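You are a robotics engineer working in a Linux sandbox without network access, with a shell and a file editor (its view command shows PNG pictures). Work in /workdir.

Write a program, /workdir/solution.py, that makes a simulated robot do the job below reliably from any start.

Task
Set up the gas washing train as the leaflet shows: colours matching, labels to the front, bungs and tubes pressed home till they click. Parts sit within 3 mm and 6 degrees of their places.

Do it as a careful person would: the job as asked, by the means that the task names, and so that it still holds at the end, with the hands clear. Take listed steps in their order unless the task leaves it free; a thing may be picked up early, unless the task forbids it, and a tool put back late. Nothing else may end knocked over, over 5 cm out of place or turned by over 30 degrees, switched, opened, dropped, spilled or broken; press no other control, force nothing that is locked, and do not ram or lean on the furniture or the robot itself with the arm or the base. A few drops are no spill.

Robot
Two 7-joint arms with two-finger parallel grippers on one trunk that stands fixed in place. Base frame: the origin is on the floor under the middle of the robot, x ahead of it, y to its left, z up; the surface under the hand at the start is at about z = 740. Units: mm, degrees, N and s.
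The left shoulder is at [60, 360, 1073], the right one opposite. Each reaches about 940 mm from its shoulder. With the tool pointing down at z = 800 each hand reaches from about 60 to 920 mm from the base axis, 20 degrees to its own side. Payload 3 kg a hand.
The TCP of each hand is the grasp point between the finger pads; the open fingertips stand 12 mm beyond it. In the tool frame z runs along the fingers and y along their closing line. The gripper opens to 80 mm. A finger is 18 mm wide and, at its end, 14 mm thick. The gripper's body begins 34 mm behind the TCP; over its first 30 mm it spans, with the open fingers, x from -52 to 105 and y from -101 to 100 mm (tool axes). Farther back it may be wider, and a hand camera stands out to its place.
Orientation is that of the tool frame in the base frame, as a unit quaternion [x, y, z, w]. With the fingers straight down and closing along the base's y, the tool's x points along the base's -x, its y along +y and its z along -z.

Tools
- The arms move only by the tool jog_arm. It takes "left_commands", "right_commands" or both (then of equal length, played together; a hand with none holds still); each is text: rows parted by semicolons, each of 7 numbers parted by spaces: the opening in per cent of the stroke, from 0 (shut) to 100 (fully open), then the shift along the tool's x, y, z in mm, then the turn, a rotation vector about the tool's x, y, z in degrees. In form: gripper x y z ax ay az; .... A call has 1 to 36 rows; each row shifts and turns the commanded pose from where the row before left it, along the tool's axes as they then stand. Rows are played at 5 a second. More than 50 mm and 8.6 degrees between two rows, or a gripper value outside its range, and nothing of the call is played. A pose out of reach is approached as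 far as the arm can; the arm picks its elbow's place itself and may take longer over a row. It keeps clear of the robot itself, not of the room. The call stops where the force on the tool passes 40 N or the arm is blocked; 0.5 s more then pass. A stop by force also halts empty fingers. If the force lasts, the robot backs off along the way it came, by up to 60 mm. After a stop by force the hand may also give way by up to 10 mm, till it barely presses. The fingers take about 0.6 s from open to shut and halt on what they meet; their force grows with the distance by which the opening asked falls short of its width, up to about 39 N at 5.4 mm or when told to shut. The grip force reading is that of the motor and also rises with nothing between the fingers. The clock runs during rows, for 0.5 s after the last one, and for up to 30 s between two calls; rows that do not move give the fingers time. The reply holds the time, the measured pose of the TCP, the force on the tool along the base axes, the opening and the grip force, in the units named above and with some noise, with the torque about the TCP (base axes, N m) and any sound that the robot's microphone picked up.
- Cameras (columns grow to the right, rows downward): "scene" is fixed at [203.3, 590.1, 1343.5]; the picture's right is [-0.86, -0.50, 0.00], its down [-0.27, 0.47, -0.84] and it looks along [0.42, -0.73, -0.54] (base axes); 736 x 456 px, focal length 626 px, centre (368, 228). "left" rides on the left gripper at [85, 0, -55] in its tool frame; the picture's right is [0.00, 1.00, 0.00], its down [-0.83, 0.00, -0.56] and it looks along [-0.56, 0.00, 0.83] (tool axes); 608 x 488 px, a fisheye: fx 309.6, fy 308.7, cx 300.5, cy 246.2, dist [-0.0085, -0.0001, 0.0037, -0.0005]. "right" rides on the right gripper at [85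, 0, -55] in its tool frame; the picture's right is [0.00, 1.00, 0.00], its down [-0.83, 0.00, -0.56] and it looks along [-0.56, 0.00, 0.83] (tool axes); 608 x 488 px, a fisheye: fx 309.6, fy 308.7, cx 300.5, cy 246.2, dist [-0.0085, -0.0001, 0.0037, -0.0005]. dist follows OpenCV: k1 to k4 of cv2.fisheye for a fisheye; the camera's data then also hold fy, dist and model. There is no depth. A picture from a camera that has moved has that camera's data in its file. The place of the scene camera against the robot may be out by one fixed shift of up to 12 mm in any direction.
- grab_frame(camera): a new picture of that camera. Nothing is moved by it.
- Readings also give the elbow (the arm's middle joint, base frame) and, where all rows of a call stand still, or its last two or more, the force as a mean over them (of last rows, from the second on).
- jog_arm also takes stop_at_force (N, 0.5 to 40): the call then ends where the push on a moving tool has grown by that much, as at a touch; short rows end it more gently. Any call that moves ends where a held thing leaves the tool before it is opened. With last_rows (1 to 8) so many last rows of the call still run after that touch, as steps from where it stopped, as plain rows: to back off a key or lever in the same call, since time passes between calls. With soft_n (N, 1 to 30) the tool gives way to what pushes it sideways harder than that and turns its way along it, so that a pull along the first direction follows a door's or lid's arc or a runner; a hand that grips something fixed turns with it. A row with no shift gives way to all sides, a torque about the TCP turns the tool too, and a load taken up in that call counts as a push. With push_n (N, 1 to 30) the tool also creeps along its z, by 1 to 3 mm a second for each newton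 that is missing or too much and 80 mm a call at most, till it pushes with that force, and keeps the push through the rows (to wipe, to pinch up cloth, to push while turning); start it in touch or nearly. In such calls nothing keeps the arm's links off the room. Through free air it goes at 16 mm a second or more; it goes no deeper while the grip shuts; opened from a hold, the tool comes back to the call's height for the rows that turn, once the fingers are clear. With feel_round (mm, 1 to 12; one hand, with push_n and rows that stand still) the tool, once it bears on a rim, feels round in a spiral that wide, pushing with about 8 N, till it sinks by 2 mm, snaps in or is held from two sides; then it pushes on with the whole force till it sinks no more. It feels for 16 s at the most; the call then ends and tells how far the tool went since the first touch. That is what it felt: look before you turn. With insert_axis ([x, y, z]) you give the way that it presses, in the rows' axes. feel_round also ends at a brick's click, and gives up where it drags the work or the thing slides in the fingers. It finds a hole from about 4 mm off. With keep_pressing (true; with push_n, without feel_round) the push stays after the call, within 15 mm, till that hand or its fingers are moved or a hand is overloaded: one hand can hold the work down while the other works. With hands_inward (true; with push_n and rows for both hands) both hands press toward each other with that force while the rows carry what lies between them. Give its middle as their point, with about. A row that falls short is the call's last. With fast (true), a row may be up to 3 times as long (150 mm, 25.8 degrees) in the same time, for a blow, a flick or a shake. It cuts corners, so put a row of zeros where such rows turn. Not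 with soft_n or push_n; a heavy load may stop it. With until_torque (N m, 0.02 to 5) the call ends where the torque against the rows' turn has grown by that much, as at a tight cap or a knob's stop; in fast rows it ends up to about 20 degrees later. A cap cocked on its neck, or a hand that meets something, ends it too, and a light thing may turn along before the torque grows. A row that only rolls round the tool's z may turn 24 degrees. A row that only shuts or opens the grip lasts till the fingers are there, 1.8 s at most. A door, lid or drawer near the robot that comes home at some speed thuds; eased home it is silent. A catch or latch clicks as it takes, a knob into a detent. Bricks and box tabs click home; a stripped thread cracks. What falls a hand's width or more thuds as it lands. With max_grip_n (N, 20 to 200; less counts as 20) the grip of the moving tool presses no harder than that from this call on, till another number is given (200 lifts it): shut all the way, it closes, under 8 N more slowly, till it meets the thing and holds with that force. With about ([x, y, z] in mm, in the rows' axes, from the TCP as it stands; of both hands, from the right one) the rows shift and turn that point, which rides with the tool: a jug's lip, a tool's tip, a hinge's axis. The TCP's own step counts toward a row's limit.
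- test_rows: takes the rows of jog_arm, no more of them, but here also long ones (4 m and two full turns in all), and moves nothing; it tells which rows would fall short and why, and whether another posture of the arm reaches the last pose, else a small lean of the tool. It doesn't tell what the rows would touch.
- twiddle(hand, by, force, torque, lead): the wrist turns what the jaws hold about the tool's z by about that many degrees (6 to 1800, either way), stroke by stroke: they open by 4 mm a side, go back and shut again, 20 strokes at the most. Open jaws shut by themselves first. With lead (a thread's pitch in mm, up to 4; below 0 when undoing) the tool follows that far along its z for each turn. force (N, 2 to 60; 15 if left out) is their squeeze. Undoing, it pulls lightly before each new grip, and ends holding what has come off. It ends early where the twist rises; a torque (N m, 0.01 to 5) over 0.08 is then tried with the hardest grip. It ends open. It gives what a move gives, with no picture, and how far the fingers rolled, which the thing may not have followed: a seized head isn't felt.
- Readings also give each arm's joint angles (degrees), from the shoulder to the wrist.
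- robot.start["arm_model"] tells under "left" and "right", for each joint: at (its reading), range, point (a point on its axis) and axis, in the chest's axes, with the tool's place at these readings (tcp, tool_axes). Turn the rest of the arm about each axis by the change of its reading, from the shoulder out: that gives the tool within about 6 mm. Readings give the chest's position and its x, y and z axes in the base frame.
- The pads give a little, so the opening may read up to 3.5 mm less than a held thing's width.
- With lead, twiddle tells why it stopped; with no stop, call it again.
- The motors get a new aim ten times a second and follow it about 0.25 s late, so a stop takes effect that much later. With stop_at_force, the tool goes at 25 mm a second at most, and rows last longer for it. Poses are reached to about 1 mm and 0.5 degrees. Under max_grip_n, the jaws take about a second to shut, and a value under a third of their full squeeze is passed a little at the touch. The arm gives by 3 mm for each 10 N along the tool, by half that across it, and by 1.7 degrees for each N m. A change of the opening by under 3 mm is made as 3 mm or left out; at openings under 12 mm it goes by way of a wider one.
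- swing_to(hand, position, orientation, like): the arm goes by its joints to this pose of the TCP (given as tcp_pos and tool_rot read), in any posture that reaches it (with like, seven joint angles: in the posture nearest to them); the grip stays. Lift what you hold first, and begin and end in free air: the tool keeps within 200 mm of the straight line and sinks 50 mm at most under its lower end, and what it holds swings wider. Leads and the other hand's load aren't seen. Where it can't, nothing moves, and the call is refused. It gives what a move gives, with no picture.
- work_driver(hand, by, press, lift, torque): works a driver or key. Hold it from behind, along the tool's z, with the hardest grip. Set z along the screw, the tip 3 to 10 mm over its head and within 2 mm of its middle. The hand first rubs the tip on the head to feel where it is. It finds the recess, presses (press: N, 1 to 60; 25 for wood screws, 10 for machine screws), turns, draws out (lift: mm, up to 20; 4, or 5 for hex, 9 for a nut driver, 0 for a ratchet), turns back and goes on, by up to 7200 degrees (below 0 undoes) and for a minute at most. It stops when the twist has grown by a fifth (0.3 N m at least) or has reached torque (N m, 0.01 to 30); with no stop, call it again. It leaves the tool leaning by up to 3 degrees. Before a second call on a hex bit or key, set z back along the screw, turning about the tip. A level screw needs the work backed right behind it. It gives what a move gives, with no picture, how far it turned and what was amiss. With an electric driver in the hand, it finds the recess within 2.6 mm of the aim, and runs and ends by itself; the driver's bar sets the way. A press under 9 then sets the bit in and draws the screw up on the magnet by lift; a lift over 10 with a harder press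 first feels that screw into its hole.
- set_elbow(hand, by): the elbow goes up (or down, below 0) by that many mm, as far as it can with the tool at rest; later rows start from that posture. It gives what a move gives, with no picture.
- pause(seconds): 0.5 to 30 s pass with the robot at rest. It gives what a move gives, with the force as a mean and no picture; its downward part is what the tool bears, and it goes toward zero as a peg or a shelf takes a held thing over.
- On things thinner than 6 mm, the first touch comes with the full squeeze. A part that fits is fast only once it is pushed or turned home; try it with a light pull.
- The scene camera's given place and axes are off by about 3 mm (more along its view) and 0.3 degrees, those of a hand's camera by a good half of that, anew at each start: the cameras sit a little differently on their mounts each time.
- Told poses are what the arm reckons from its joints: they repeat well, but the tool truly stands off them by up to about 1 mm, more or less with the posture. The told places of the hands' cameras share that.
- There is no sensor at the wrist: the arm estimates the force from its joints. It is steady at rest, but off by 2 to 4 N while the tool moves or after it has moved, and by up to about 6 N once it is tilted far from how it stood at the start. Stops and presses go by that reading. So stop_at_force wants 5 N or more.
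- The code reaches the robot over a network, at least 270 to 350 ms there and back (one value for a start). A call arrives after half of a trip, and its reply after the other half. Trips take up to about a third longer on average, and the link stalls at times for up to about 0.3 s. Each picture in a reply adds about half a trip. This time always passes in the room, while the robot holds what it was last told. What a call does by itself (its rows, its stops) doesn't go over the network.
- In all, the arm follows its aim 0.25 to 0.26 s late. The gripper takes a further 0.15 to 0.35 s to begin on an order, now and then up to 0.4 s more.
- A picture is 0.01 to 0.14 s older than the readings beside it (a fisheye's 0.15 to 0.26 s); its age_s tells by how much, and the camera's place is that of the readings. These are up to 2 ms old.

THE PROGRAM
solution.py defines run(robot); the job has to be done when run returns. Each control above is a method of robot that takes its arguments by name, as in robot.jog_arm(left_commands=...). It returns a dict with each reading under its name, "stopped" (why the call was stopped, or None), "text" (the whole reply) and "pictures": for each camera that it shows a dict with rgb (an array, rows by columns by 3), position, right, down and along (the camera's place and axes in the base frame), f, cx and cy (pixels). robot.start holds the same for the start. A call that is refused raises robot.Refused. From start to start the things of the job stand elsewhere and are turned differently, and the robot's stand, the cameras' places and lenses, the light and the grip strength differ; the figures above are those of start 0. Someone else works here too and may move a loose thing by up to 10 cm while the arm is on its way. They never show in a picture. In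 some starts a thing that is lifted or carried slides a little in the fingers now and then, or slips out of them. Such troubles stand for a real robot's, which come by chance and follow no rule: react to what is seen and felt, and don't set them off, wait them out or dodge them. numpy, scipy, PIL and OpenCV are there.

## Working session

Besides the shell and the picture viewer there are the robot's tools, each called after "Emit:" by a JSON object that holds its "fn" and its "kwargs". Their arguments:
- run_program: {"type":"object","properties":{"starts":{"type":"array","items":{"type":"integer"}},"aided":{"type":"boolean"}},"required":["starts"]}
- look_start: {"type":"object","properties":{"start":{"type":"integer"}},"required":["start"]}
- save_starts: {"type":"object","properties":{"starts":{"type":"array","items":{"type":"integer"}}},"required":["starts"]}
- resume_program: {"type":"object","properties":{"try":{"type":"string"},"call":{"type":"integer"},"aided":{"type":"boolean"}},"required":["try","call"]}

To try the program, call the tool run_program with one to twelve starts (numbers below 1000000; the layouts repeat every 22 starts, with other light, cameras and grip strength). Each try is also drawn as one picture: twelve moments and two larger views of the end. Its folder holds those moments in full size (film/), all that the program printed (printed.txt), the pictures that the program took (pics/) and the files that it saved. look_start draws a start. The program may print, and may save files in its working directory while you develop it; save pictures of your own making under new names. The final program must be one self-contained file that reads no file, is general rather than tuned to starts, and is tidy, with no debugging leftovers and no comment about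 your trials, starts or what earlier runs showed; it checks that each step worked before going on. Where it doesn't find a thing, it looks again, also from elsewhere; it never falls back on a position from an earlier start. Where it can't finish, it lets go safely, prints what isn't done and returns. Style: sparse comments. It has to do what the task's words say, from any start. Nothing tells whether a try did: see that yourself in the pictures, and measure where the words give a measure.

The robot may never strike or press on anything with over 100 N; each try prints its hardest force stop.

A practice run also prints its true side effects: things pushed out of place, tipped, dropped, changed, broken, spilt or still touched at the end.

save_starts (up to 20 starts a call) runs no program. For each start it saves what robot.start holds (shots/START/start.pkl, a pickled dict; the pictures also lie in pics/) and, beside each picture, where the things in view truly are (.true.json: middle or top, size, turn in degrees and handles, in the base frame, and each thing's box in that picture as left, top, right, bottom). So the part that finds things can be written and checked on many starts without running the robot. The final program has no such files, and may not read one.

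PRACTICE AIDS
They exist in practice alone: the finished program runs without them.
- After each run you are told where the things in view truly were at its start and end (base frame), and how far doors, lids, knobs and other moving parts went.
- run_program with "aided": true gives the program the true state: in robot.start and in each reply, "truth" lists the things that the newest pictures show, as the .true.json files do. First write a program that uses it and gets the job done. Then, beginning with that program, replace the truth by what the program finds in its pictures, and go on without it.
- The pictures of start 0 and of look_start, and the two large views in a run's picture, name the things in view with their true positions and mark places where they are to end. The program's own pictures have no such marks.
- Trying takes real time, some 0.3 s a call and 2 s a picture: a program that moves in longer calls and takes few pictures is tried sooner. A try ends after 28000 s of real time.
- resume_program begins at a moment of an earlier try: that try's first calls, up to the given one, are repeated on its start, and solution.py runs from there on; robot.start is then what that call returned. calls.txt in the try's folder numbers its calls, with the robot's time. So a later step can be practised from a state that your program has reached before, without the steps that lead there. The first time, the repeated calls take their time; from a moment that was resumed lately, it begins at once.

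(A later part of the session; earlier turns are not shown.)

```bash
cd /workdir && cat src/c_arm.py src/d_find.py
```

```text
# ---------------------------------------------------------------- arms

def tool_rotation(yaw, tilt=(0.0, 0.0, 0.0)):
    """Fingers down, turned by yaw about the vertical, then tilted by a level rotation vector."""
    return Rotation.from_rotvec(np.radians(tilt)).as_matrix() @ turn(Z, yaw) @ DOWN


def yaw_and_tilt(rotation):
    axis = np.cross(-Z, rotation[:, 2])
    tilt = unit(axis) * np.degrees(np.arctan2(np.linalg.norm(axis), -rotation[2, 2]))
    return bearing(Rotation.from_rotvec(-np.radians(tilt)).as_matrix() @ -rotation[:, 0]), tilt


def between(a, b, step, laps=0):
    """Poses from a (left out) to b, no farther apart than step, with laps extra whole turns of the wrist."""
    (yaw0, tilt0), (yaw1, tilt1) = yaw_and_tilt(a[:3, :3]), yaw_and_tilt(b[:3, :3])
    spin, shift = wrap(yaw1 - yaw0) + 360 * laps, b[:3, 3] - a[:3, 3]
    count = int(np.ceil(max(np.linalg.norm(shift) / step, (abs(spin) + np.linalg.norm(tilt1 - tilt0)) / 8.0, 1)))
    return [frame(a[:3, 3] + s * shift, tool_rotation(yaw0 + s * spin, tilt0 + s * (tilt1 - tilt0)))
            for s in np.arange(1, count + 1) / count]


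def through(corners, step):
    return [pose for a, b in zip(corners, corners[1:]) for pose in between(a, b, step)]


class Kinematics:
    def __init__(self, model, chest):
        self.zero = np.array(model["at"])
        self.low, self.high = (np.array(model["range"]) + (5, -5)).T
        self.low[[3, 5]] = 30, 6  # a straight elbow or wrist is singular
        self.points = apply(chest, model["point"])
        self.axes = unit(np.array(model["axis"]) @ chest[:3, :3].T)
        self.tool = chest @ frame(model["tcp"], Rotation.from_matrix(np.array(model["tool_axes"]).T).as_matrix())
        self.shoulder = self.points[0]

    def forward(self, q):
        """Tool poses, joint points and joint axes for rows of joint angles."""
        change = np.radians(q - self.zero)
        rotation, origin = np.tile(np.eye(3), (len(q), 1, 1)), np.zeros((len(q), 3))
        points, axes = np.empty((2, len(q), 7, 3))
        for j, (point, axis) in enumerate(zip(self.points, self.axes)):
            points[:, j], axes[:, j] = origin + rotation @ point, rotation @ axis
            k, a = np.cross(np.eye(3), axis), change[:, j, None, None]
            rotation = rotation @ (np.eye(3) + np.sin(a) * k + (1 - np.cos(a)) * (k @ k))
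            origin = points[:, j] - rotation @ point
        poses = np.tile(np.eye(4), (len(q), 1, 1))
        poses[:, :3, :3], poses[:, :3, 3] = rotation @ self.tool[:3, :3], origin + rotation @ self.tool[:3, 3]
        return poses, points, axes

    def seeds(self, poses):
        wrist = poses[:, :3, 3] - 200 * poses[:, :3, 2] - self.shoulder
        q = np.tile([0.0, 25, 0, 105, 0, 50, 0], (len(poses), 1))
        q[:, 0] = np.degrees(np.arctan2(wrist[:, 1], wrist[:, 0])) * self.axes[0, 2]
        now = self.forward(q)[0]
        left = np.einsum("nji,njk->nik", now[:, :3, :3], poses[:, :3, :3])
        spin = np.degrees(np.arctan2(left[:, 1, 0] - left[:, 0, 1], left[:, 0, 0] + left[:, 1, 1]))
        middle = (self.low[6] + self.high[6]) / 2
        q[:, 6] = middle + wrap(spin * np.sign(self.axes[6] @ self.tool[:3, 2]) - middle)
        return q

    def step(self, poses, q, wish):
        """Joint angles nearer to the poses by the least change from the wished one, and how far off q was."""
        now, points, axes = self.forward(q)
        spin = Rotation.from_matrix(poses[:, :3, :3] @ now[:, :3, :3].transpose(0, 2, 1)).as_rotvec()
        error = np.hstack([(poses[:, :3, 3] - now[:, :3, 3]) / 300, spin])
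        jac = np.concatenate([np.cross(axes, now[:, None, :3, 3] - points) / 300, axes], 2).transpose(0, 2, 1)
        need = error - np.einsum("nij,nj->ni", jac, wish)
        gram = jac @ jac.transpose(0, 2, 1) + 1e-3 * np.eye(6)
        move = wish + np.einsum("nij,ni->nj", jac, np.linalg.solve(gram, need[..., None])[..., 0])
        move /= np.maximum(np.abs(move).max(1, keepdims=True) / 0.35, 1)
        return np.clip(q + np.degrees(move), self.low, self.high), np.linalg.norm(error, axis=1)

    def solve(self, poses, q=None, rounds=22):
        """Joint angles with the elbow up for each pose, and how awkward they are (inf: out of reach)."""
        poses = np.asarray(poses)
        q = self.seeds(poses) if q is None else np.array(q, float)
        for k in range(rounds):
            q, error = self.step(poses, q, np.radians(q) * (0, 0, -0.3, 0, 0, 0, 0) * (k < rounds - 4))
        margin = np.minimum(q - self.low, self.high - q)
        cost = (ramp(margin, np.array([15, 15, 15, 22, 15, 18, 12]), 0) ** 2).sum(1) + (q[:, 4] / 90) ** 2
        return q, np.where(error < 0.004, cost, np.inf)

    def follow(self, q, path):
        """The joint angles along a path if the elbow is kept up; None if the arm can't follow it."""
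        rows = [np.array(q, float)]
        for pose in path[1::2] + path[-1:]:
            q, cost = self.solve([pose], rows[-1:], 8)
            if not np.isfinite(cost[0]):
                return None
            rows.append(q[0])
        return np.array(rows)

    def drift(self, q, path):
        """The joint angles along a path as the arm picks them itself, and how far they swing the elbow sideways."""
        rows = [np.array([q], float)]
        for pose in path:
            rows.append(self.step(pose[None], rows[-1], np.zeros((1, 7)))[0])
        points = self.forward(np.vstack(rows))[1] - self.shoulder
        return np.vstack(rows), np.abs((points[:, 3] * unit(np.cross(Z, points[:, 4]))).sum(1))


class Arm:
    def __init__(self, robot, name, readings):
        self.robot, self.name, self.readings = robot, name, readings
        self.side = 1 if name == "left" else -1
        start = robot.start
        self.kinematics = Kinematics(start["arm_model"][name],
                                     frame(start["chest position"], np.array(start["chest axes"]).T))
        self.aim = self.pose
        self.opening = 80.0 if self.width > 78 else self.width
        self.told_mount = inverse(self.pose) @ told_pose(start["pictures"][name])
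        self.mount, self.balance = MOUNT, np.ones(3)
        self.heard = ""

    @property
    def pose(self):
        rotation = Rotation.from_quat(self.readings[self.name + "_tool_rot"]).as_matrix()
        return frame(self.readings[self.name + "_tcp_pos"], rotation)

    @property
    def width(self):
        return self.readings[self.name + "_width"]

    @property
    def joints(self):
        return np.array(self.readings[self.name + "_joint angles"])

    @property
    def force(self):
        return np.array(self.readings[self.name + "_contact_force"])

    def note(self, reply):
        self.readings.update(reply)
        self.heard += " " + str(reply.get("heard") or "")
        return reply.get("stopped")

    def play(self, path, **options):
        """Moves through the poses, one a row. Returns why the move was stopped, or None."""
        for first in range(0, len(path), 36):
            rows, poses = [], [self.aim] + path[first:first + 36]
            for a, b in zip(poses, poses[1:]):
                step = inverse(a) @ b
                values = [self.opening / 0.8, *step[:3, 3], *rotvec(step[:3, :3])]
                rows.append(" ".join(f"{v:.3f}" for v in values))
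            try:
                stopped = self.note(self.robot.jog_arm(**{self.name + "_commands": ";".join(rows)}, **options))
            except self.robot.Refused as refusal:
                return str(refusal)
            self.track(poses, stopped or "push_n" in options)
            if stopped:
                return stopped
        return None

    def track(self, poses, cut_short):
        """Keeps the estimate of the commanded pose, from which the next rows start, in step with the arm."""
        now, aim = self.pose, poses[-1]
        distance, angle = gap(now, aim)
        if cut_short or distance > 3 or angle > 1.5:
            nearest = min(poses, key=lambda pose: sum(gap(pose, now)))
            self.aim = frame(now[:3, 3], (nearest if gap(nearest, now)[1] < 1 else now)[:3, :3])
        elif gap(poses[0], aim)[0] > 1:
            error = inverse(aim) @ now
            self.aim = nudged(aim, np.r_[0.4 * error[:3, 3], 0.15 * rotvec(error[:3, :3])])
        else:
            self.aim = aim

    def sweep(self, path, room):
        """Plays a path through free air, raising the elbow again where it drifts aside or runs out of room."""
        while path:
            q, sway = self.kinematics.drift(self.joints, path)
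            astray = (sway > 70) | ((sway > 12) & (room(q) < 0))
            count = min(max(np.argmax(np.r_[astray[1:], True]), 3), len(path))
            stopped = self.play(path[:count])
            if stopped:
                return stopped
            path = path[count:]
            if path or astray[count] or sway[count] > 45:
                self.raise_elbow()
        return None

    def raise_elbow(self):
        q, cost = self.kinematics.solve([self.aim], [self.joints])
        if np.isfinite(cost[0]):
            with contextlib.suppress(self.robot.Refused):
                self.note(self.robot.swing_to(hand=self.name, position=self.aim[:3, 3].tolist(), like=q[0].tolist(),
                                              orientation=Rotation.from_matrix(self.aim[:3, :3]).as_quat().tolist()))

    def move(self, pose, step=35.0, **options):
        return self.play(between(self.aim, pose, step), **options)

    def settle(self, pose, point):
        """Takes out most of what is left of the error at a point of the tool's frame."""
        miss = apply(pose, point) - apply(self.pose, point)
        if np.linalg.norm(miss) > 0.6:
            self.play([shifted(self.aim, 0.7 * miss)])

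    def rest(self, rows=3, **options):
        return self.play([self.aim] * rows, **options)

    def grip(self, opening, **options):
        was_holding = self.opening == 0
        self.opening = float(np.clip(opening, 0, 80))
        self.rest(3, **options)
        if was_holding and gap(self.aim, self.pose)[0] > 1:
            self.aim = frame(self.pose[:3, 3], self.aim[:3, :3])

    def picture(self):
        return self.robot.grab_frame(camera=self.name)["pictures"][self.name]

    def view(self, picture=None):
        picture = picture or self.picture()
        pose = told_pose(picture) @ inverse(self.told_mount) @ self.mount
        return View(picture, pose, self.width, self.balance, self.name, self.mount)


# ---------------------------------------------------------------- finding things

def mosaic(views, name, points):
    """A channel at points of the room, as a mean over the views in which near ones count most."""
    total, weight = 0.0, 0.0
    for view in views:
        value, seen = view.warp(name, points)
        share = seen * (300 / np.maximum(np.linalg.norm(points - view.eye, axis=-1), 200)) ** 3
        total, weight = total + share * value, weight + share
    return (total / (weight + 0.03)).astype(np.float32)


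def match(image, grid, pattern, size, yaws=(0.0,), count=1, apart=30.0):
    """The best places (score, x, y, yaw) for a pattern, which gives masks of what is on and off it."""
    step = grid[1, 0, 0] - grid[0, 0, 0]
    span = step * np.arange(-int(size / step), int(size / step) + 1)
    best, best_yaw = np.full(image.shape, -9.0), np.zeros(image.shape)
    for yaw in yaws:
        on, off = pattern(floor_grid(span, span, 0) @ turn(Z, yaw))
        score = cv2.filter2D(image, -1, (on / on.sum() - off / off.sum()).astype(np.float32))
        best_yaw[score > best] = yaw
        best = np.maximum(best, score)
    peaks = []
    for _ in range(count):
        at = np.unravel_index(best.argmax(), best.shape)
        peaks.append((best[at], grid[at][0], grid[at][1], best_yaw[at]))
        best[np.linalg.norm(grid - grid[at], axis=-1) < apart] = -9
    return peaks


def patch(half_x, half_y, corner=0.0, band=10.0):
    def pattern(points):
        distance = plate(points, half_x, half_y, corner)
        return distance < 0, (distance > 1) & (distance < band)
    return pattern


def nearest_views(views, point, count):
    """The views that show a point from nearest."""
    showing = [v for v in views if v.shows(v.project([point]))[0]]
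    return sorted(showing, key=lambda v: np.linalg.norm(v.eye - point))[:count]


def fit_level(views, outlines, pose, spread=(10, 10, 5), reaches=(8, 4, 2)):
    """Fits outlines(pose, view) by shifting the pose level and turning it about the vertical."""
    def moved(x):
        return frame(pose[:3, 3] + (x[0], x[1], 0), turn(Z, x[2]) @ pose[:3, :3])

    x, share = fit_outline(views, lambda x, view: outlines(moved(x), view), np.zeros(3), np.array(spread), reaches)
    return moved(x), share


def rectangle(centre, half_x, half_y, sign, counts):
    corners = np.asarray(centre) + np.array([(1, -1, 0), (1, 1, 0), (-1, 1, 0), (-1, -1, 0)]) * (half_x, half_y, 0)
    return np.concatenate([segment(corners[k], corners[(k + 1) % 4], sign * out, counts[k % 2])
                           for k, out in enumerate((X, Y, -X, -Y))], 1)


def tray_outlines(pose, view):
    pockets = np.concatenate([rectangle((x, 0, 23), 25.75, 25.75, 1, (7, 7)) for x in (-90, 0, 90)], 1)
    return [("light", 0.02, placed(pockets, pose))]


def rack_outlines(pose, view):
    return [("warmth", 0.03, placed(rectangle((0, 0, 86), 168, 12, -1, (4, 30)), pose))]


class Bench:
    """What stays put: tray, rack, leaflet, side wall and whatever else stands about."""

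    def __init__(self, views, tray=None):
        self.grid = grid = floor_grid(np.arange(300, 1130, 3.0), np.arange(-720, 720, 3.0), TABLE)
        self.covered = covered = self.hidden(views, grid)
        wood = covered * ramp(mosaic(views, "wood", grid), 0.2, 0.6)
        across = np.arange(-130, -50, 1.5)

        def best(image, pattern, size, outlines=None):
            score, x, y, yaw = match(image, grid, pattern, size, across)[0]
            pose = upright(x, y, TABLE, yaw)
            if outlines:
                pose, _ = fit_level(nearest_views(views, pose[:3, 3], 5), outlines, pose, (3, 3, 2), (4, 2))
            self.sureness = min(self.sureness, score)
            return pose

        def easel(points):
            on, off = patch(210, 96, band=15)(points)
            return on & (points[..., 1] < -30), off & (points[..., 1] < -30)

        self.sureness = 1.0
        self.tray = best(wood, patch(152, 40), 175, tray_outlines) if tray is None else tray
        self.rack = best(wood * ~self.under(self.tray, 154, 41), patch(170, 30), 190, rack_outlines)
        covered[self.under(self.tray, 162, 50) | self.under(self.rack, 180, 40)] = 0
        self.leaflet = best(covered, easel, 255)
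        covered[self.under(self.leaflet, 222, 200)] *= grid[self.under(self.leaflet, 222, 200)][:, 0] < self.leaflet[0, 3] - 150
        self.wall = grid[0, np.argmax(covered[35:165].mean(0) < 0.5), 1]
        covered[grid[..., 1] < self.wall + 15] = 0
        self.clutter = []

    @staticmethod
    def hidden(views, points, grounds=("bench",)):
        """1 where no view looks past a point at one of these grounds."""
        seen = [np.prod(view.warp(ground, points), 0) for view in views for ground in grounds]
        return 1 - np.max(seen, 0).astype(np.float32)

    def under(self, pose, half_x, half_y):
        return plate(apply(inverse(pose), self.grid), half_x, half_y) < 0

    def note_clutter(self, views, parts):
        """Takes what covers the bench and is no part of the job for an obstacle."""
        covered = self.covered > 0.5
        for part in parts:
            if part.pose is not None:
                covered &= ~self.under(upright(*part.pose[:3, 3], 0), 36, 36)
        covered &= (self.grid[..., 0] > 380) & (self.grid[..., 0] < 1000) & (self.grid[..., 1] < 560)
        labels, count = ndimage.label(ndimage.binary_opening(ndimage.binary_closing(covered), np.ones((4, 4))))
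        for k in range(1, count + 1):
            cells = self.grid[labels == k]
            (x, y), (length, width), yaw = cv2.minAreaRect(cells[:, :2].astype(np.float32))
            half = (length / 2 + 3, width / 2 + 3, self.height(views, cells))
            self.clutter.append(solid((x, y, TABLE), half, 0, turn(Z, yaw)))

    def height(self, views, cells):
        """The height over these cells at which the views stop agreeing on what they see there."""
        heights = np.arange(0, 160, 10.0)
        points = cells + heights[:, None, None] * Z
        colours, seen = map(np.array, zip(*(view.warp("rgb", points) for view in nearest_views(views, cells.mean(0), 5))))
        colours = np.ma.array(np.log(colours + 12), mask=np.repeat(~seen[..., None], 3, -1))
        agreed = np.abs(colours - colours.mean(0)).max((0, 3)).filled(0) < 0.25
        count = (agreed & (self.hidden(views, points, ("bench", "wood")) > 0.5)).sum(1)
        return heights[np.argmax(np.r_[(count < 0.3 * np.maximum.accumulate(count))[:-1], True])] + 5

    def solids(self):
        tray = [solid((0, 0, 11.5), (135, 40, 11.5)), solid((0, 0, 4), (153, 40, 4))]
        rack = [solid((0, 0, 2.5), (171, 31, 2.5)), solid((0, 0, 75), (169, 12, 11)),
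                solid((-164, 0, 40), (5, 12, 40)), solid((164, 0, 40), (5, 12, 40))]
        leaflet = [solid(apply(frame((0, -100, 0), turn(X, -30)), (0, 40, 155)), (211, 40, 155), 0, turn(X, -30))]
        groups = ((self.tray, tray), (self.rack, rack), (self.leaflet, leaflet),
                  (np.eye(4), [solid((600, self.wall - 200, 1000), (900, 200, 900))] + self.clutter))
        return [(pose @ own, half, corner) for pose, shapes in groups for own, half, corner in shapes]
```

```bash
cd /workdir && cat src/e_parts.py
```

```text
# ---------------------------------------------------------------- parts

def search_grid(near, step, z):
    if near is None:
        return floor_grid(np.arange(330, 1000, step), np.arange(-520, 480, step), z)
    span = np.arange(-140, 140, step)
    return floor_grid(near[0] + span, near[1] + span, z)


def pointing(axis):
    """A rotation whose z is the axis and whose y is level."""
    side = unit(np.cross(Z, axis) + 1e-6 * Y)
    return np.array([np.cross(side, axis), side, axis]).T


def hold(point, yaw, pitch=0.0, roll=0.0):
    """A tool pose from above, leaning by pitch about its closing line and by roll across it."""
    return frame(point, tool_rotation(yaw) @ turn(X, roll) @ turn(Y, pitch))


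def all_round(most):
    """Tool rotations from above, with any yaw and leaning any way by up to most degrees, and how far they lean."""
    for angle in range(0, most + 1, 6):
        for way, yaw in itertools.product(np.linspace(0, 360, min(angle + 1, 24), endpoint=False), range(0, 360, 8)):
            yield tool_rotation(yaw, angle * heading(way)), angle


class Part:
    """A part's shape, how to find it and how to hold it. Its z points up when it is in place."""
    rods, round, lift, tip, firm = (), False, 30, (0, 0, 0), 0
    entered, leeway, give = 6, 1.0, 2.5
    play = (3, 0.2, 3, 1, 4, 1)

    def __init__(self, name, colour, place, seats=()):
        self.name, self.colour, self.place, self.seats = name, colour, place, seats
        self.pose, self.done, self.shifts = None, False, 0

    @functools.cache
    def grasp_table(self, fitting):
        """The tool's poses in the part's frame, the widths between the pads, and the costs."""
        return [np.array(column) for column in zip(*self.grasps(fitting))]

    def solids_at(self, pose):
        return [(pose @ own, half, corner) for own, half, corner in self.solids]

    def outlines(self, pose, view):
        eye = apply(inverse(pose), view.eye)
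        lines = [rod_outline(np.array(a, float), np.array(b, float), radius, radius, eye) for a, b, radius in self.rods]
        return [(self.colour + " tint", 0.015, placed(np.concatenate(lines, 1), pose))]

    def held_outlines(self, pose, view):
        return self.outlines(pose, view)

    def fit(self, views, pose):
        return fit_level(views, self.outlines, pose, reaches=(12, 6, 3, 2))

    def refit(self, views, bench):
        return self.fit(views, self.pose)

    def shown(self, view, pose):
        """The share of the part's plainer outlines in view that lies on or near an edge."""
        hits, count = 0, 0
        for name, floor, outline in (line for line in self.outlines(pose, view) if line[1] > 0.01):
            at, normal, good, seen = find_edges(view, name, outline, 4, floor)
            hits += (good & (np.linalg.norm(at - view.project(outline[0]), axis=1) < 2.5)).sum()
            count += seen.sum()
        return hits / count if count > 8 else 1.0

    def fit_held(self, views, grasp, more=lambda pose, view: []):
        """The grasp as it truly is, from views given in the tool's frame."""
        def pose(x):
            return nudged(np.eye(4), x) @ inverse(grasp)

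        def outlines(x, view):  # x[6] lets blur thicken the outline, which else would pass for nearness
            return [(name, floor, np.stack([points + x[6] * inward, along, inward]))
                    for name, floor, (points, along, inward) in self.held_outlines(pose(x), view)] + more(pose(x), view)

        x, share = fit_outline(views, outlines, np.zeros(7), np.r_[self.play, 3] / 3, (16, 8, 4, 2))
        return inverse(pose(x)), share

    def find(self, views, bench, near=None):
        """The part's pose, or None if the views don't show it."""
        guess = self.guess(views, bench, near)
        if guess is None:
            return None
        pose, share = self.fit(nearest_views(views, guess[:3, 3], 4), guess)
        return pose if share > 0.3 else guess

    def home(self, tray, views=()):
        """Where the part goes, from what it goes into, which the views (if any) show."""
        pose = tray @ self.place
        if all(seat.done for seat, _ in self.seats):
            points = [seat.opening(views, x) for seat, x in self.seats]
            pose[:2, 3] = np.mean(points, 0)[:2]
            if len(points) == 2:
                pose[:3, :3] = turn(Z, bearing(points[1] - points[0]))
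        return pose

    def resting(self, x, y, yaw):
        """The part's pose when it is put down on the bench; None if it can't be."""
        return None


class Bottle(Part):
    """Origin under its foot; the label faces -y."""
    solids = [solid((0, 0, 30), (25, 25, 30), 6), solid((0, 0, 63), (25, 25, 5), 25), solid((0, 0, 74), (22, 22, 10), 22)]
    catches, hover, lift = (17,), 27, 33

    def grasps(self, fitting):
        for pitch in (0, -15, 15, -30, 30):
            yield hold(57 * Z + pitch / 3.5 * Y, 90, pitch), 50, abs(pitch) / 12
        for yaw, pitch in itertools.product(range(0, 360, 10), range(-36, 37, 6)) if not fitting else ():
            yield hold(80 * Z, yaw, pitch), 43, 1 + abs(pitch) / 12

    def resting(self, x, y, yaw):
        return upright(x, y, TABLE, yaw)

    def home(self, tray, views=()):
        def outlines(pose, view):
            return [("light", 0.02, placed(rectangle((0, 0, 17), 25.75, 25.75, 1, (14, 14)), pose))]

        pose = tray @ self.place
        seen, share = fit_level(views, outlines, pose, (2, 2, 0.05), (4, 2)) if views else (pose, 0)
        return seen if share > 0.3 else pose

    def opening(self, views, x):
        if views:
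            pose, share = self.fit(views, self.pose)
            if share > 0.3 and gap(pose, self.pose)[0] < 3:
                self.pose = pose
        return self.pose[:3, 3]

    def guess(self, views, bench, near):
        def ring(points):
            r = np.linalg.norm(points, axis=-1)
            return np.abs(r - 19) < 2.2, (r < 12) | (np.abs(r - 25.5) < 2.5)

        grid = search_grid(near, 2.0, TABLE + 81)
        rims = [(x, y) for score, x, y, _ in match(mosaic(views, "dark", grid), grid, ring, 30, count=4, apart=45)
                if score > 0.27]
        if not rims:
            return None
        yaws = np.arange(0, 360, 4.0)
        labels = np.array([[self.label_scores(views, rim, yaws, colour) for rim in rims] for colour in COLOURS])
        colours, chosen = linear_sum_assignment(labels.max(2), maximize=True)
        for colour, k in zip(colours, chosen):
            if COLOURS[colour] == self.colour:
                return upright(*rims[k], TABLE, yaws[labels[colour, k].argmax()])
        return None

    @staticmethod
    def label_scores(views, rim, yaws, colour):
        """How well a label of this colour shows on the bottle, for each way it may be turned."""
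        spots = [(x, -25.2, z) for x in (-12, -4, 4, 12, -21, 21) for z in (33, 43, 53)]
        points = np.array([apply(upright(*rim, TABLE, yaw), spots) for yaw in yaws])
        normals, middle = np.array([heading(yaw - 90) for yaw in yaws]), np.array([*rim, TABLE + 43])
        total, weight = np.zeros((2, len(yaws)))
        for view in nearest_views(views, middle, 8):
            value, seen = view.warp(colour, points)
            facing = normals @ unit(view.eye - middle)
            share = seen.mean(1) * np.maximum(facing - 0.1, -0.15 * facing)
            total += share * (value[:, :12].mean(1) - 0.7 * value[:, 12:].mean(1))
            weight += share
        return total / (weight + 0.1)

    def outlines(self, pose, view):
        label = placed(rectangle((0, 0, 0), 16, 14, -1, (9, 10)), pose @ frame((0, -25.2, 43), turn(X, 90)))
        facing = -unit(view.eye - apply(pose, (0, -25, 43))) @ pose[:3, 1]
        return [("light", 0.03, placed(circle((0, 0, 80.3), 21.4, 1, 30), pose)),
                (self.colour + "ness", 0.015 if facing > 0.15 else np.inf, label)]

    def held_outlines(self, pose, view):
        return self.outlines(pose, view)[1:]

    def fit(self, views, pose):
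        return fit_level(views, self.outlines, pose, (10, 10, 10), (8, 4, 2))


class Bung(Part):
    """Origin in the middle of its top; the off-centre hole lies along x."""
    solids = [solid((0, 0, -13), (19.6, 19.6, 13), 19.6)]
    catches, hover, give = (12,), 30, 4.5
    crown, play = [(0, 0, 0)], (0.2, 0.3, 3, 1, 4, 6)

    def grasps(self, fitting):
        for yaw, pitch in itertools.product(range(0, 360, 15), (0, -15, 15, -30, 30)[:3 if fitting else 5]):
            yield hold((2 + abs(pitch) / 10) * Z, yaw, pitch), 39, abs(pitch) / 5 + abs(wrap(yaw - 90)) / 150

    def resting(self, x, y, yaw):
        return upright(x, y, TABLE + 26, yaw)

    def opening(self, views, x):
        if views:
            pose, share = fit_level(views, lambda p, view: self.outlines(p, view, (x,)), self.pose, (2, 2, 2), (5, 3, 2))
            if share > 0.3 and gap(pose, self.pose)[0] < 3:
                self.pose = pose
        return apply(self.pose, x * X)

    @staticmethod
    def bare(points, margin):
        """Which points of the top's plane lie this far inside the rim and off the holes."""
        middle, aside = (np.linalg.norm(points[..., :2] - (x, 0), axis=-1) for x in (0, 11))
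        return np.minimum(19.6 - middle, np.minimum(middle, aside) - 4) > margin

    def guess(self, views, bench, near):
        grid = search_grid(near, 3.0, TABLE + 26)
        score, x, y, _ = match(mosaic(views, self.colour, grid), grid, patch(19, 19, 19, 12), 33)[0]
        return upright(x, y, TABLE + 26, 0) if score > 0.35 else None

    def outlines(self, pose, view, holes=(0, 11)):
        eye = apply(inverse(pose), view.eye)
        lines = [circle((0, 0, 0), 19.6, -1, 32)] + [bore(x * X, eye) for x in holes]
        return [(self.colour + "ness", 0.03, placed(np.concatenate(lines, 1), pose))]

    def held_outlines(self, pose, view):
        """The rubber is squashed along the fingers' closing line."""
        squash = max(37.3 - view.opening, 0) / 39
        eye, squashed = apply(inverse(pose), view.eye), frame(pose[:3, 3], np.diag(1 - squash * np.array([0.25, 1, 0])) @ pose[:3, :3])
        holes = np.concatenate([bore(x * X, eye) for x in (0, 11)], 1)
        return [(self.colour + " fill", 0.03, placed(rod_outline(-26 * Z, 0 * Z, 16.7, 19.6, eye, 10), squashed)),
                ("light", 0.03, placed(holes, squashed))]

    def fit(self, views, pose):
        pose, _ = fit_level(views, lambda p, view: self.outlines(p, view, ()), pose, reaches=(10, 5))
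        yaws = np.arange(0, 360, 3.0)
        spots = np.array([11 * heading(a) for a in yaws])[:, None] + circle((0, 0, 0), 2, 1, 6)[0]
        strength = mosaic(views, self.colour + "ness", apply(pose, spots)).mean(1)
        return fit_level(views, self.outlines, pose @ upright(0, 0, 0, yaws[strength.argmin()]), reaches=(3, 2))


class Tube(Part):
    """A glass part, whose tip goes into the last of its seats first."""
    entered, leeway = 20, 1.7

    def tip_outlines(self, pose, view, top, with_end):
        """The glass tip in front of the bung, whose pose is top. Its middle is clear: only the walls show its end."""
        eye, tip = apply(inverse(pose), view.eye), self.tip + 2.5 * Z  # the last bit tapers and doesn't show
        sides = rod_outline(tip, tip + 28 * Z, 3, 3, eye, 10)[:, :20] * np.array([1, 1, -1])[:, None, None]
        near = bearing(eye - tip)
        ends = [(tip + 3 * heading(near + a), heading(near + 90), -Z) for a in (-60, -54, -48, 48, 54, 60)]
        outline = placed(np.concatenate([sides, np.stack(ends, 1)], 1) if with_end else sides, pose)
        points, eye = apply(inverse(top), outline[0]), apply(inverse(top), view.eye)
        behind = eye + (points - eye) * eye[2] / (eye[2] - points[:, 2:])
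        return [(self.seats[-1][0].colour, np.where(Bung.bare(behind, 1.5), 0.03, np.inf), outline)]


class Link(Tube):
    """Origin in the middle of its sleeve; the long leg hangs at +x."""
    rods = (((-24, 0, 0), (24, 0, 0), 5.9), ((39.5, 0, -30), (39.5, 0, -24), 5), ((-39.5, 0, -30), (-39.5, 0, -24), 5))
    solids = [solid((0, 0, 0), (6, 6, 42.5), 6, turn(Y, 90)), solid((39.5, 0, -54), (4, 4, 54), 4),
              solid((-39.5, 0, -30), (4, 4, 30), 4)]
    catches, hover, lift, tip, entered = (78, 30), 96, 93, (39.5, 0, -108), 34
    firm, crown, play = 30, [(x, 0, 6) for x in (0, 15, -15, 15)], (1.5, 0.15, 1.5, 4, 4, 0.7)

    def grasps(self, fitting):
        """With the camera on the short leg's side, the hand has to lean aside for it to see the long one."""
        for yaw, pitch, roll in itertools.product((180, 0), (0, -15, 15, -30, 30), range(-40, 41, 10)):
            pose = hold((0, 0, 0), yaw, pitch, roll)
            if yaw or abs(roll) >= 20:
                yield shifted(pose, -2 * pose[:3, 2]), 12, abs(pitch) / 12 + abs(roll) / 20 + 0.7 * (yaw == 0)

    def guess(self, views, bench, near):
        grid = search_grid(near, 2.0, TABLE + 116)
        score, x, y, yaw = match(mosaic(views, self.colour, grid), grid, patch(24, 6), 38, np.arange(-130, -50, 4.0))[0]
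        return upright(x, y, TABLE + 116, yaw) if score > 0.3 else None


class DryingTube(Tube):
    """Origin under its collar."""
    rods, round = (((0, 0, 0), (0, 0, 6), 5.2),), True
    solids = [solid((0, 0, 4.5), (4, 4, 34.5), 4), solid((0, 0, 56.5), (9, 9, 17.5), 9)]
    catches, hover, lift, tip = (30,), 74, 45, (0, 0, -30)
    crown, play = [(0, 0, 74)], (1, 0.2, 0.5, 2, 4, 2)

    def grasps(self, fitting):
        for yaw, pitch in itertools.product(range(0, 360, 30), (0, -15, 15, -30, 30, -45, 45)):
            yield hold(59 * Z, yaw, pitch), 17.5, abs(pitch) / 15

    def guess(self, views, bench, near):
        feet = apply(bench.rack, np.arange(-160, 160, 1.0)[:, None] * X + 86 * Z)

        def around(name, height, radius):
            return mosaic(views, name, feet[:, None] + circle((0, 0, height), radius, 1, 8)[0]).mean(1)

        score = (around("white", 5, 3.5) - around("white", 0, 10)) * around("white", 72, 4)
        return frame(feet[score.argmax()], bench.rack[:3, :3]) if score.max() > 0.1 else None

    def held_outlines(self, pose, view):
        return [("pallor", 0.03, self.outlines(pose, view)[0][2])]

    def fit(self, views, pose):
        return fit_level(views, self.outlines, pose, (10, 10, 0.01), (5, 3, 2))


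class Funnel(Tube):
    """Origin under its collar; the bulb lies along z."""
    rods, round = (((0, 0, 0), (0, 0, 6), 5.2),), True
    solids = [solid((0, 0, -16), (3, 3, 62), 3), solid((0, 0, 3), (5.2, 5.2, 3), 5.2),
              solid((0, 0, 50), (10, 10, 4), 10), solid((0, 0, 65), (15.5, 15.5, 12), 15.5)]
    catches, hover, tip = (78,), 122, (0, 0, -78)
    crown, play = [(0, 0, 77)], (2, 0.3, 2, 3, 3, 3)

    def grasps(self, fitting):
        """To be fitted, it is held by the bulb so that the hand's camera sees the tip; else any way that holds."""
        lying = np.array([-Z, Y, X]) @ turn(Y, 5)

        def grasp(rotation, along, height, width, cost):
            """The fingers reach as far round the part as the bench lets them."""
            sunk = np.abs(rotation[2]) @ (9, width / 2 + 18, 12) - (height - 2)
            back = max(sunk / -rotation[2, 2], 2)
            if back < (9.5 if width > 20 else 13):
                yield frame(along * Z - back * lying @ rotation[:, 2], lying @ rotation), width, cost + back / 10

        for roll, pitch in itertools.product((0, -5, 5), (42, 38)):
            cost = abs(roll) / 10 + (42 - pitch) / 4 + 2 * (not fitting)
            yield from grasp(turn(X, roll) @ DOWN @ turn(Y, pitch), 62, 15.5, 31, cost)
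        for rotation, angle in all_round(42) if not fitting else ():
            skew = np.degrees(np.arcsin(abs(rotation[0, 1])))
            if skew < 62:
                yield from grasp(rotation, 62, 15.5, 31 + 4 * min(skew // 16, 2), (skew / 35) ** 2 + angle / 20)
            for along, width in ((3, 10), (-25, 6), (-45, 6), (-60, 6)) if skew < 14 else ():
                yield from grasp(rotation, along, 9.8 + along * 0.087, width, 2 - along / 25 + angle / 10 + skew / 7)

    def resting(self, x, y, yaw):
        return frame((x, y, TABLE + 10.1), pointing(np.cos(0.087) * heading(yaw) + np.sin(0.087) * Z))

    def guess(self, views, bench, near):
        spots = []
        for z in TABLE + np.arange(9, 36, 8.0):
            grid = search_grid(near, 2.5, z)
            peaks = match(mosaic(views, "red", grid), grid, patch(5, 5, 5, 9), 15, count=5)
            spots += [(score, x, y, z) for score, x, y, _ in peaks if score > 0.1]
        collars = []
        for _, *spot in sorted(spots, reverse=True):
            if len(collars) < 4 and all(np.linalg.norm(spot - c) > 25 for c in collars):
                collars.append(np.array(spot))
        score, pose = max((self.along_stem(nearest_views(views, c, 6), c) for c in collars),
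                          key=lambda found: found[0], default=(0, None))
        return pose if score > 0.22 else None

    @staticmethod
    def along_stem(views, collar):
        """Looks for the pale stem through a red spot and for the bulb at its end. Returns a score and the pose."""
        span = np.arange(-7, 7.1, 1.0)
        cloud = collar + np.stack(np.meshgrid(span, span, span), -1).reshape(-1, 3)
        redness = mosaic(views, "red", cloud)
        collar = np.average(cloud, 0, np.maximum(redness - 0.7 * redness.max(), 0) + 1e-9)
        axes = np.array([np.cos(p) * heading(a) + np.sin(p) * Z
                         for a in np.arange(0, 360, 2.0) for p in np.radians(np.arange(-19, 24, 3.0))])
        sides = unit(np.cross(Z, axes))

        def glint(along, across):
            return mosaic(views, "glint", collar + np.asarray(along)[:, None, None] * axes + across * sides).mean(0)

        stem, bulb = np.r_[np.arange(-78, -8, 6.0), np.arange(9, 42, 6.0)], np.arange(52, 72, 6.0)
        score = glint(stem, 0) - (glint(stem, -8) + glint(stem, 8)) / 2
        score += sum(glint(bulb, k) - glint(-bulb, k) for k in (-11, -7, 7, 11)) / 8
        sunk = TABLE - collar[2] + np.maximum(15.5 - 62 * axes[:, 2], 3 + 81 * axes[:, 2])
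        score -= 0.04 * np.maximum(sunk - 2, 0)
        best = score.argmax()
        return score[best] * redness.max(), frame(collar - 3 * axes[best], pointing(axes[best]))

    def outlines(self, pose, view):
        eye = apply(inverse(pose), view.eye)
        stem = [rod_outline(a * Z, b * Z, 2.3, 2.3, eye, n)[:, :2 * n] for a, b, n in ((-84, 2, 14), (6, 46, 6))]
        return super().outlines(pose, view) + [("pallor", 0.006, placed(np.concatenate(stem, 1), pose))]

    def refit(self, views, bench):
        guess = self.guess(views, bench, self.pose[:3, 3]) if len(views) == 2 else None
        return self.fit(views, self.pose if guess is None else guess)

    def fit(self, views, pose):
        x, share = fit_outline(views, lambda x, view: self.outlines(nudged(pose, np.r_[x, 0]), view),
                               np.zeros(5), np.array([2, 3, 3, 2, 1]), (5, 3, 2))
        pose = nudged(pose, np.r_[x, 0])
        aloft = apply(pose, [62 * Z, self.tip])[:, 2] - TABLE - (15.5, 3)
        if aloft.max() < 6:
            return fit_level(views, self.outlines, self.resting(*pose[:2, 3], bearing(pose[:, 2])), (2, 2, 1), (3, 2))
        return raised(frame(pose[:3, 3], pointing(pose[:3, 2])), max(-aloft.min(), 0)), share


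def parts_list():
    """The parts in the leaflet's order, each with its place in the tray's frame and the openings it goes into."""
    bottles = [Bottle(c + " bottle", c, frame((x, 0, 6))) for c, x in zip(COLOURS, (-90, 0, 90))]
    red, blue, yellow = [Bung(b.colour + " bung", b.colour, raised(b.place, 98), [(b, 0)]) for b in bottles]
    return bottles + [red, blue, yellow,
                      Link("blue link tube", "blue", frame((-39.5, 0, 134)), [(red, 11), (blue, 0)]),
                      Link("yellow link tube", "yellow", frame((50.5, 0, 134)), [(blue, 11), (yellow, 0)]),
                      Funnel("thistle funnel", "red", frame((-90, 0, 104)), [(red, 0)]),
                      DryingTube("drying tube", "white", frame((101, 0, 104)), [(yellow, 11)])]
```

```bash
cd /workdir && cat src/f_plan.py
```

```text
# ---------------------------------------------------------------- planning

BACK_OFF, HOVER = 25.0, 50.0
Move = collections.namedtuple("Move", "cost part arm grasp width slack goal fitting")


def cloud(xs, ys, zs, margin):
    """Points of the hand, each with the room that it wants round it."""
    return np.array([(*point, margin) for point in itertools.product(xs, ys, zs)], float)


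@functools.cache
def hand_points(opening):
    """The hand in its tool frame, as groups of points; the first two groups are the fingers."""
    fingers = [np.vstack([cloud((-9, -3, 3, 9), opening / 2 + np.array(ys), (z,), 1.5)
                          for z, ys in ((12, (2, 8, 14)), (6, (0, 14)), (0, (0, 14)), (-6, (0, 15)), (-13, (8, 19)),
                                        (-20, (12, 24)), (-27, (12, 27)), (-33, (6, 27)))]) * (1, side, 1, 1)
               for side in (1, -1)]
    body = [np.vstack([cloud((-24, -12, 0, 12, 24), ys, (-34,), 6), cloud((-31, 31), ys, (-45, -62, -82, -105), 6)])
            for ys in np.linspace(-96, 96, 18).reshape(3, 6)]
    ends = [cloud((-22, -8, 8, 22), (y,), (-37, -50, -70, -90, -105), 6) for y in (-101, 101)]
    camera = [cloud((74, 85, 97, 108), (-13, 0, 13), (-48, -66, -84), 6), cloud((45, 60), (-8, 8), (-75, -95), 6),
              cloud((-52, -42), (-16, 0, 16), (-44, -62, -80), 6)]
    wrist = [np.array([(*(48 * heading(a) - z * Z), 10) for a in range(0, 360, 30) for z in (120, 150, 185, 220)]),
             cloud((-30, 0, 30), (70, 90), (-112, -150), 8)]
    return fingers + body + ends + camera + wrist


def part_points(part, pose):
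    groups = []
    for frame_, half, corner in part.solids_at(pose):
        rim = [(0, 0, 0)] if half[0] < 10 else [np.clip(40 * heading(a), -half, half) if corner < half[0]
                                                else half[0] * heading(a) for a in range(0, 360, 45)]
        points = [np.add(p, z * Z) for p in rim for z in np.linspace(-half[2], half[2], 2 + int(half[2] / 5))]
        groups.append(np.c_[apply(frame_, points), np.full(len(points), 1.5 + half[0] * (half[0] < 10))])
    return groups


def clearance(solids, poses, groups, most=30.0):
    """For each tool pose, how much room the points have to spare from the solids; below 0 if they hit the bench."""
    poses = np.asarray(poses)
    spare = np.full(len(poses), most)
    for group in groups:
        points = group[:, :3] @ poses[:, :3, :3].transpose(0, 2, 1) + poses[:, None, :3, 3]
        over_bench = (points[..., 2] - TABLE - group[:, 3]).min(1) + 1.5
        spare = np.where(over_bench < 0, np.minimum(spare, over_bench), spare)
        middles = points.mean(1)
        radius = np.linalg.norm(points[0] - middles[0], axis=1).max() + group[0, 3]
        for shape in solids:
            near = np.flatnonzero((distance(shape, middles) - radius < spare) & (spare > -8))
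            if len(near):
                spare[near] = np.minimum(spare[near], (distance(shape, points[near]) - group[:, 3]).min(1))
    return spare


def backed(poses, length=BACK_OFF):
    return np.asarray(poses) @ frame((0, 0, -length))


def above(poses):
    """Where the open hand waits before it takes hold, and where it goes after letting go."""
    return raised(backed(poses), HOVER)


def upward(height):
    return [share * height * Z for share in (1 / 3, 2 / 3, 1)]


def parked(arm):
    return frame((440, arm.side * 350, 1100), tool_rotation(0))


class Planner:
    def __init__(self, arms, bench, parts):
        self.arms, self.bench, self.parts = arms, bench, parts
        self.fixed = bench.solids()

    @contextlib.contextmanager
    def supposing(self, poses):
        """Plans as if some parts had these other poses."""
        before = {part: part.pose for part in poses}
        for part, pose in poses.items():
            part.pose = pose
        yield
        for part, pose in before.items():
            part.pose = pose

    def solids(self, arm, *without):
        """All that the arm has to keep clear of."""
        shapes = list(self.fixed)
        for part in self.parts:
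            if part.pose is not None and part not in without:
                shapes += part.solids_at(part.pose)
        for other in self.arms:
            if arm not in (other, None):
                shapes.append(solid(parked(other)[:3, 3] + 200 * Z, (110, 110, 215)))
        return shapes

    @staticmethod
    def link_room(arm, q, solids):
        """The room to spare round the elbow, the forearm and the wrist."""
        _, joints, axes = arm.kinematics.forward(q)
        spheres = [(joints[:, 3], 60 * axes[:, 3], 88), (joints[:, 3:5].mean(1), 65 * axes[:, 5], 72), (joints[:, 4], 70 * axes[:, 5], 60)]
        points = np.stack([middle + side * across for middle, across, _ in spheres for side in (-1, 0, 1)], 1)
        room = np.min([distance(shape, points) for shape in solids] + [points[..., 2] - TABLE], 0)
        return (room - np.repeat([radius for *_, radius in spheres], 3)).min(1)

    def arm_cost(self, arm, poses, solids):
        """How awkward the poses are for the arm; inf where it can't reach them or its links would hit something."""
        if not len(poses):
            return np.zeros(0)
        q, cost = arm.kinematics.solve(poses)
        spare = self.link_room(arm, q, solids)
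        return np.where(spare > 0, cost + ramp(spare, 30, 0), np.inf)

    def station_cost(self, arm, part, tools, widths, shifts):
        """The cost of taking or leaving the part at these tool poses and openings; inf where it can't be done.

        The shifts lead the part from there into free air."""
        solids, tools = self.solids(arm, part), tools.reshape(-1, 4, 4)
        spare, widths = np.full(len(tools), 30.0), np.resize(widths, len(tools))
        stages = [tools, backed(tools, BACK_OFF / 2), backed(tools), raised(backed(tools), HOVER / 2), above(tools)]
        stages += [frame(shift) @ tools for shift in shifts]
        for width, poses in itertools.product(set(widths), stages):
            rows = np.flatnonzero((widths == width) & (spare > 0))
            if len(rows):
                spare[rows] = np.minimum(spare[rows], clearance(solids, poses[rows], hand_points(width), 10))
        cost = np.where(spare > 0, 4 * ramp(spare, 10, 0) ** 2, np.inf)
        for poses, weight in ((tools, 2.0), (stages[4], 0.5), (stages[-1], 0.5)):
            rows = np.flatnonzero(np.isfinite(cost))
            cost[rows] += weight * self.arm_cost(arm, poses[rows], solids)
        return cost

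    def way_out(self, part):
        """Shifts that take the part into free air: straight up, or first along a funnel's stem."""
        if isinstance(part, Funnel):
            axis, solids = unit(part.pose[:3, 2] * (1, 1, 0)), self.solids(None, part)
            for length in (0, -30, 30, -60, 60, -90, 90, -120, 120):
                shifts = [20 * Z + share * length * axis for share in (np.linspace(0, 1, 4) if length else (0,))]
                shifts += [length * axis + height * Z for height in (35, 55, 75, 95)]
                if clearance(solids, [frame(s) @ part.pose for s in shifts], part_points(part, np.eye(4))).min() > 2:
                    return shifts
        return upward(part.lift)

    def best_move(self, part, goals, fitting, goal_costs=0.0):
        """The best move that takes the part to one of the goals, or None."""
        grasps, widths, costs = part.grasp_table(fitting)
        way_out, way_in, found = self.way_out(part), upward(part.hover if fitting else 25), []
        for arm in self.arms:
            narrow = self.station_cost(arm, part, part.pose @ grasps, widths + 8, way_out) + costs + 1
            rows = np.argsort(narrow)[:min(np.isfinite(narrow).sum(), 100)]
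            wide = self.station_cost(arm, part, part.pose @ grasps[rows], widths[rows] + 16, way_out) + costs[rows]
            slacks = np.where(wide <= narrow[rows], 16, 8)
            bounds = np.minimum(wide, narrow[rows])[:, None] + np.resize(goal_costs, len(goals))
            pairs, moves = np.argsort(bounds, axis=None), []
            for first in range(0, min(len(pairs), 2400), 400):
                n, g = np.unravel_index(pairs[first:first + 400], bounds.shape)
                k = rows[n]
                total = bounds[n, g] + self.station_cost(arm, part, goals[g] @ grasps[k], widths[k] + 8, way_in)
                moves += [Move(total[i], part, arm, grasps[k[i]], widths[k[i]], slacks[n[i]], goals[g[i]], fitting)
                          for i in np.flatnonzero(np.isfinite(total))]
                if len(moves) > 40:
                    break
            found += moves
        found.sort(key=lambda move: move.cost)
        tries = found[:6] + found[6::max(len(found) // 10, 1)]
        return next((move for move in tries if self.has_way(move, way_out[-1], way_in[-1])), None)

    def has_way(self, move, lifted, hovering):
        """Whether the arm can get to the part, and with it to the goal."""
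        arm, part, tool = move.arm, move.part, move.part.pose @ move.grasp
        hand = hand_points(move.width + move.slack)
        if self.route(arm, parked(arm), above(tool), hand) is None:
            return False
        with self.supposing({part: None}):
            load = part_points(part, inverse(move.grasp))
            return self.route(arm, frame(lifted) @ tool, frame(hovering) @ move.goal @ move.grasp, hand + load) is not None

    def still_free(self, move):
        """Whether the move's grasp can be taken where its part is now known to be."""
        part, opening = move.part, move.width + move.slack - 2
        return np.isfinite(self.station_cost(move.arm, part, part.pose @ move.grasp, opening, self.way_out(part))[0])

    def touching(self, arm, part, spot):
        """The pose of the shut hand in which its fingertips bear on a spot of the part."""
        ways = list(itertools.product(range(0, 360, 30 if part.round else 180), (0, -15, 15, -30, 30)))
        tools = np.array([spot @ hold((0, 0, 0), yaw, pitch) @ frame((9 * np.sign(pitch), 0, -12)) for yaw, pitch in ways])
        costs = self.station_cost(arm, part, tools, 0, upward(20))
        return tools[np.argmin(costs + [abs(pitch) / 10 + gap(tool, arm.aim)[1] / 90 for tool, (_, pitch) in zip(tools, ways)])]

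    def homes(self, part):
        home = part.home(self.bench.tray)
        return np.array([home @ upright(0, 0, 0, yaw) for yaw in (range(0, 360, 15) if part.round else (0,))])

    def fitting(self, part):
        return self.best_move(part, self.homes(part), True)

    def at_its_turn(self, part):
        return self.supposing({p: p.home(self.bench.tray) for p in self.parts[:self.parts.index(part)] if not p.done})

    def free_places(self, part):
        """Poses on the open bench from which the part can be fitted, and what that will cost."""
        solids = self.solids(None, part) + [s for p in self.parts for s in p.solids_at(self.bench.tray @ p.place)]
        spots = floor_grid(np.arange(430, 800, 20.0), np.arange(-330, 380, 20.0), TABLE + 10).reshape(-1, 3)
        room = np.minimum(np.min([distance(shape, spots) for shape in solids], 0), 125)
        room -= 0.1 * np.linalg.norm((spots[:, :2] - (560, 0)) * (1, 0.5), axis=1)
        chosen = []
        for _ in range(12):
            chosen.append(spots[room.argmax()])
            room[np.linalg.norm(spots - chosen[-1], axis=1) < 70] = -99
        poses = np.array([part.resting(x, y, yaw) for x, y, _ in chosen for yaw in range(0, 360, 30)])
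        poses = poses[clearance(solids, raised(poses, 8), part_points(part, np.eye(4))) > 18]
        grasp, width, _ = min(part.grasps(True), key=lambda g: g[2])
        costs = np.full(len(poses), np.inf)
        for arm in self.arms:
            with self.at_its_turn(part):
                fitting = self.station_cost(arm, part, self.homes(part) @ grasp, width + 8, upward(part.hover))
                costs = np.minimum(costs, fitting.min() + self.station_cost(arm, part, poses @ grasp, width + 30, upward(30)))
        return poses[np.isfinite(costs)], costs[np.isfinite(costs)]

    def aside(self, part, may_clear=True):
        """A move that puts the part, or else what hems it in, down in the open; None if there is none."""
        places, costs = self.free_places(part) if part.resting(0, 0, 0) is not None else ([], [])
        if not len(places):
            return None
        move = self.best_move(part, places, False, costs)
        if move or not may_clear:
            return move
        for other in self.neighbours(part, part.pose, 130):
            with self.supposing({other: None}):
                helps = self.best_move(part, places, False, costs)
            move = self.aside(other, False) if helps else None
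            if move:
                return move
        return None

    def neighbours(self, part, pose, reach):
        """The loose parts within reach of the part at this pose, nearest first."""
        points = np.vstack(part_points(part, pose))[:, :3]
        gaps = {p: min(distance(shape, points).min() for shape in p.solids_at(p.pose))
                for p in self.parts if p is not part and not p.done and p.pose is not None}
        return sorted((p for p in gaps if gaps[p] < reach), key=gaps.get)

    def next_move(self, part):
        """The move that takes the part home, or one that makes way for that."""
        home = part.home(self.bench.tray)
        for other in self.neighbours(part, home, 10):
            return self.aside(other)
        move = self.fitting(part)
        if move and (move.cost < 7 or part.shifts):
            return move
        with self.supposing({p: None for p in self.neighbours(part, home, 60)}):
            hindered = move is None and self.fitting(part)
        if hindered:
            return self.aside(self.neighbours(part, home, 60)[0])
        return self.aside(part) or move

    def early_move(self, part):
        """A move into the open for a part that the ones before it would hem in; else None."""
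        with self.at_its_turn(part):
            move = self.fitting(part)
            if move and move.cost < 7:
                return None
            later = self.aside(part, False) or move
        now = self.aside(part)
        return now if now and (later is None or now.cost < later.cost - 1.5) else None

    def route(self, arm, start, target, groups):
        """A clear path that the arm can follow to the target, as low as may be; None if there is none."""
        solids, low = self.solids(arm), min(start[2, 3], target[2, 3])
        joints = arm.kinematics.solve([start])[0][0]
        most = min(14, clearance(solids, [start, target], groups).min() - 1)
        middle, across = (start + target)[:2, 3] / 2, unit(np.cross(Z, (target - start)[:3, 3]))[:2]
        detours = [(0, None), (120, (min(start[0, 3], target[0, 3], 620), middle[1]))]
        if len(groups) > len(hand_points(0)):  # a load goes round things rather than high over them
            detours += [(15 + abs(bow) / 10, middle + bow * across) for bow in (-60, 60, -120, 120, -190, 190)]
        ways = [(extra + cost, extra, via) for extra in (0, 12, 25, 45, 75, 110, 150, 200, 260) for cost, via in detours
                if cost in (0, 120) or extra < 30]
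        best, best_spare = None, min(0, most - 1)
        for _, extra, via in sorted(ways, key=lambda way: way[0]):
            first, last = (raised(pose, max(low + extra - pose[2, 3], 0)) for pose in (start, target))
            ends = [pose if via is None else frame((*via, low + extra), pose[:3, :3]) for pose in (first, last)]
            for laps in (0, -1, 1):
                legs = [(start, first, 0), (first, ends[0], 0), (*ends, laps), (ends[1], last, 0), (last, target, 0)]
                legs = [leg for leg in legs if leg[2] or sum(gap(*leg[:2])) > 0.01] or legs[-1:]
                path = [pose for a, b, n in legs for pose in between(a, b, 30, n)]
                spare = clearance(solids, [pose for a, b, n in legs for pose in between(a, b, 12, n)], groups, 14).min()
                if spare > best_spare + 0.5 or spare >= most:
                    q = arm.kinematics.follow(joints, path)
                    if q is not None and self.link_room(arm, q[1:], solids).min() > -10:
                        best, best_spare = path, spare
                        if spare >= most:
                            return path
        return best
```

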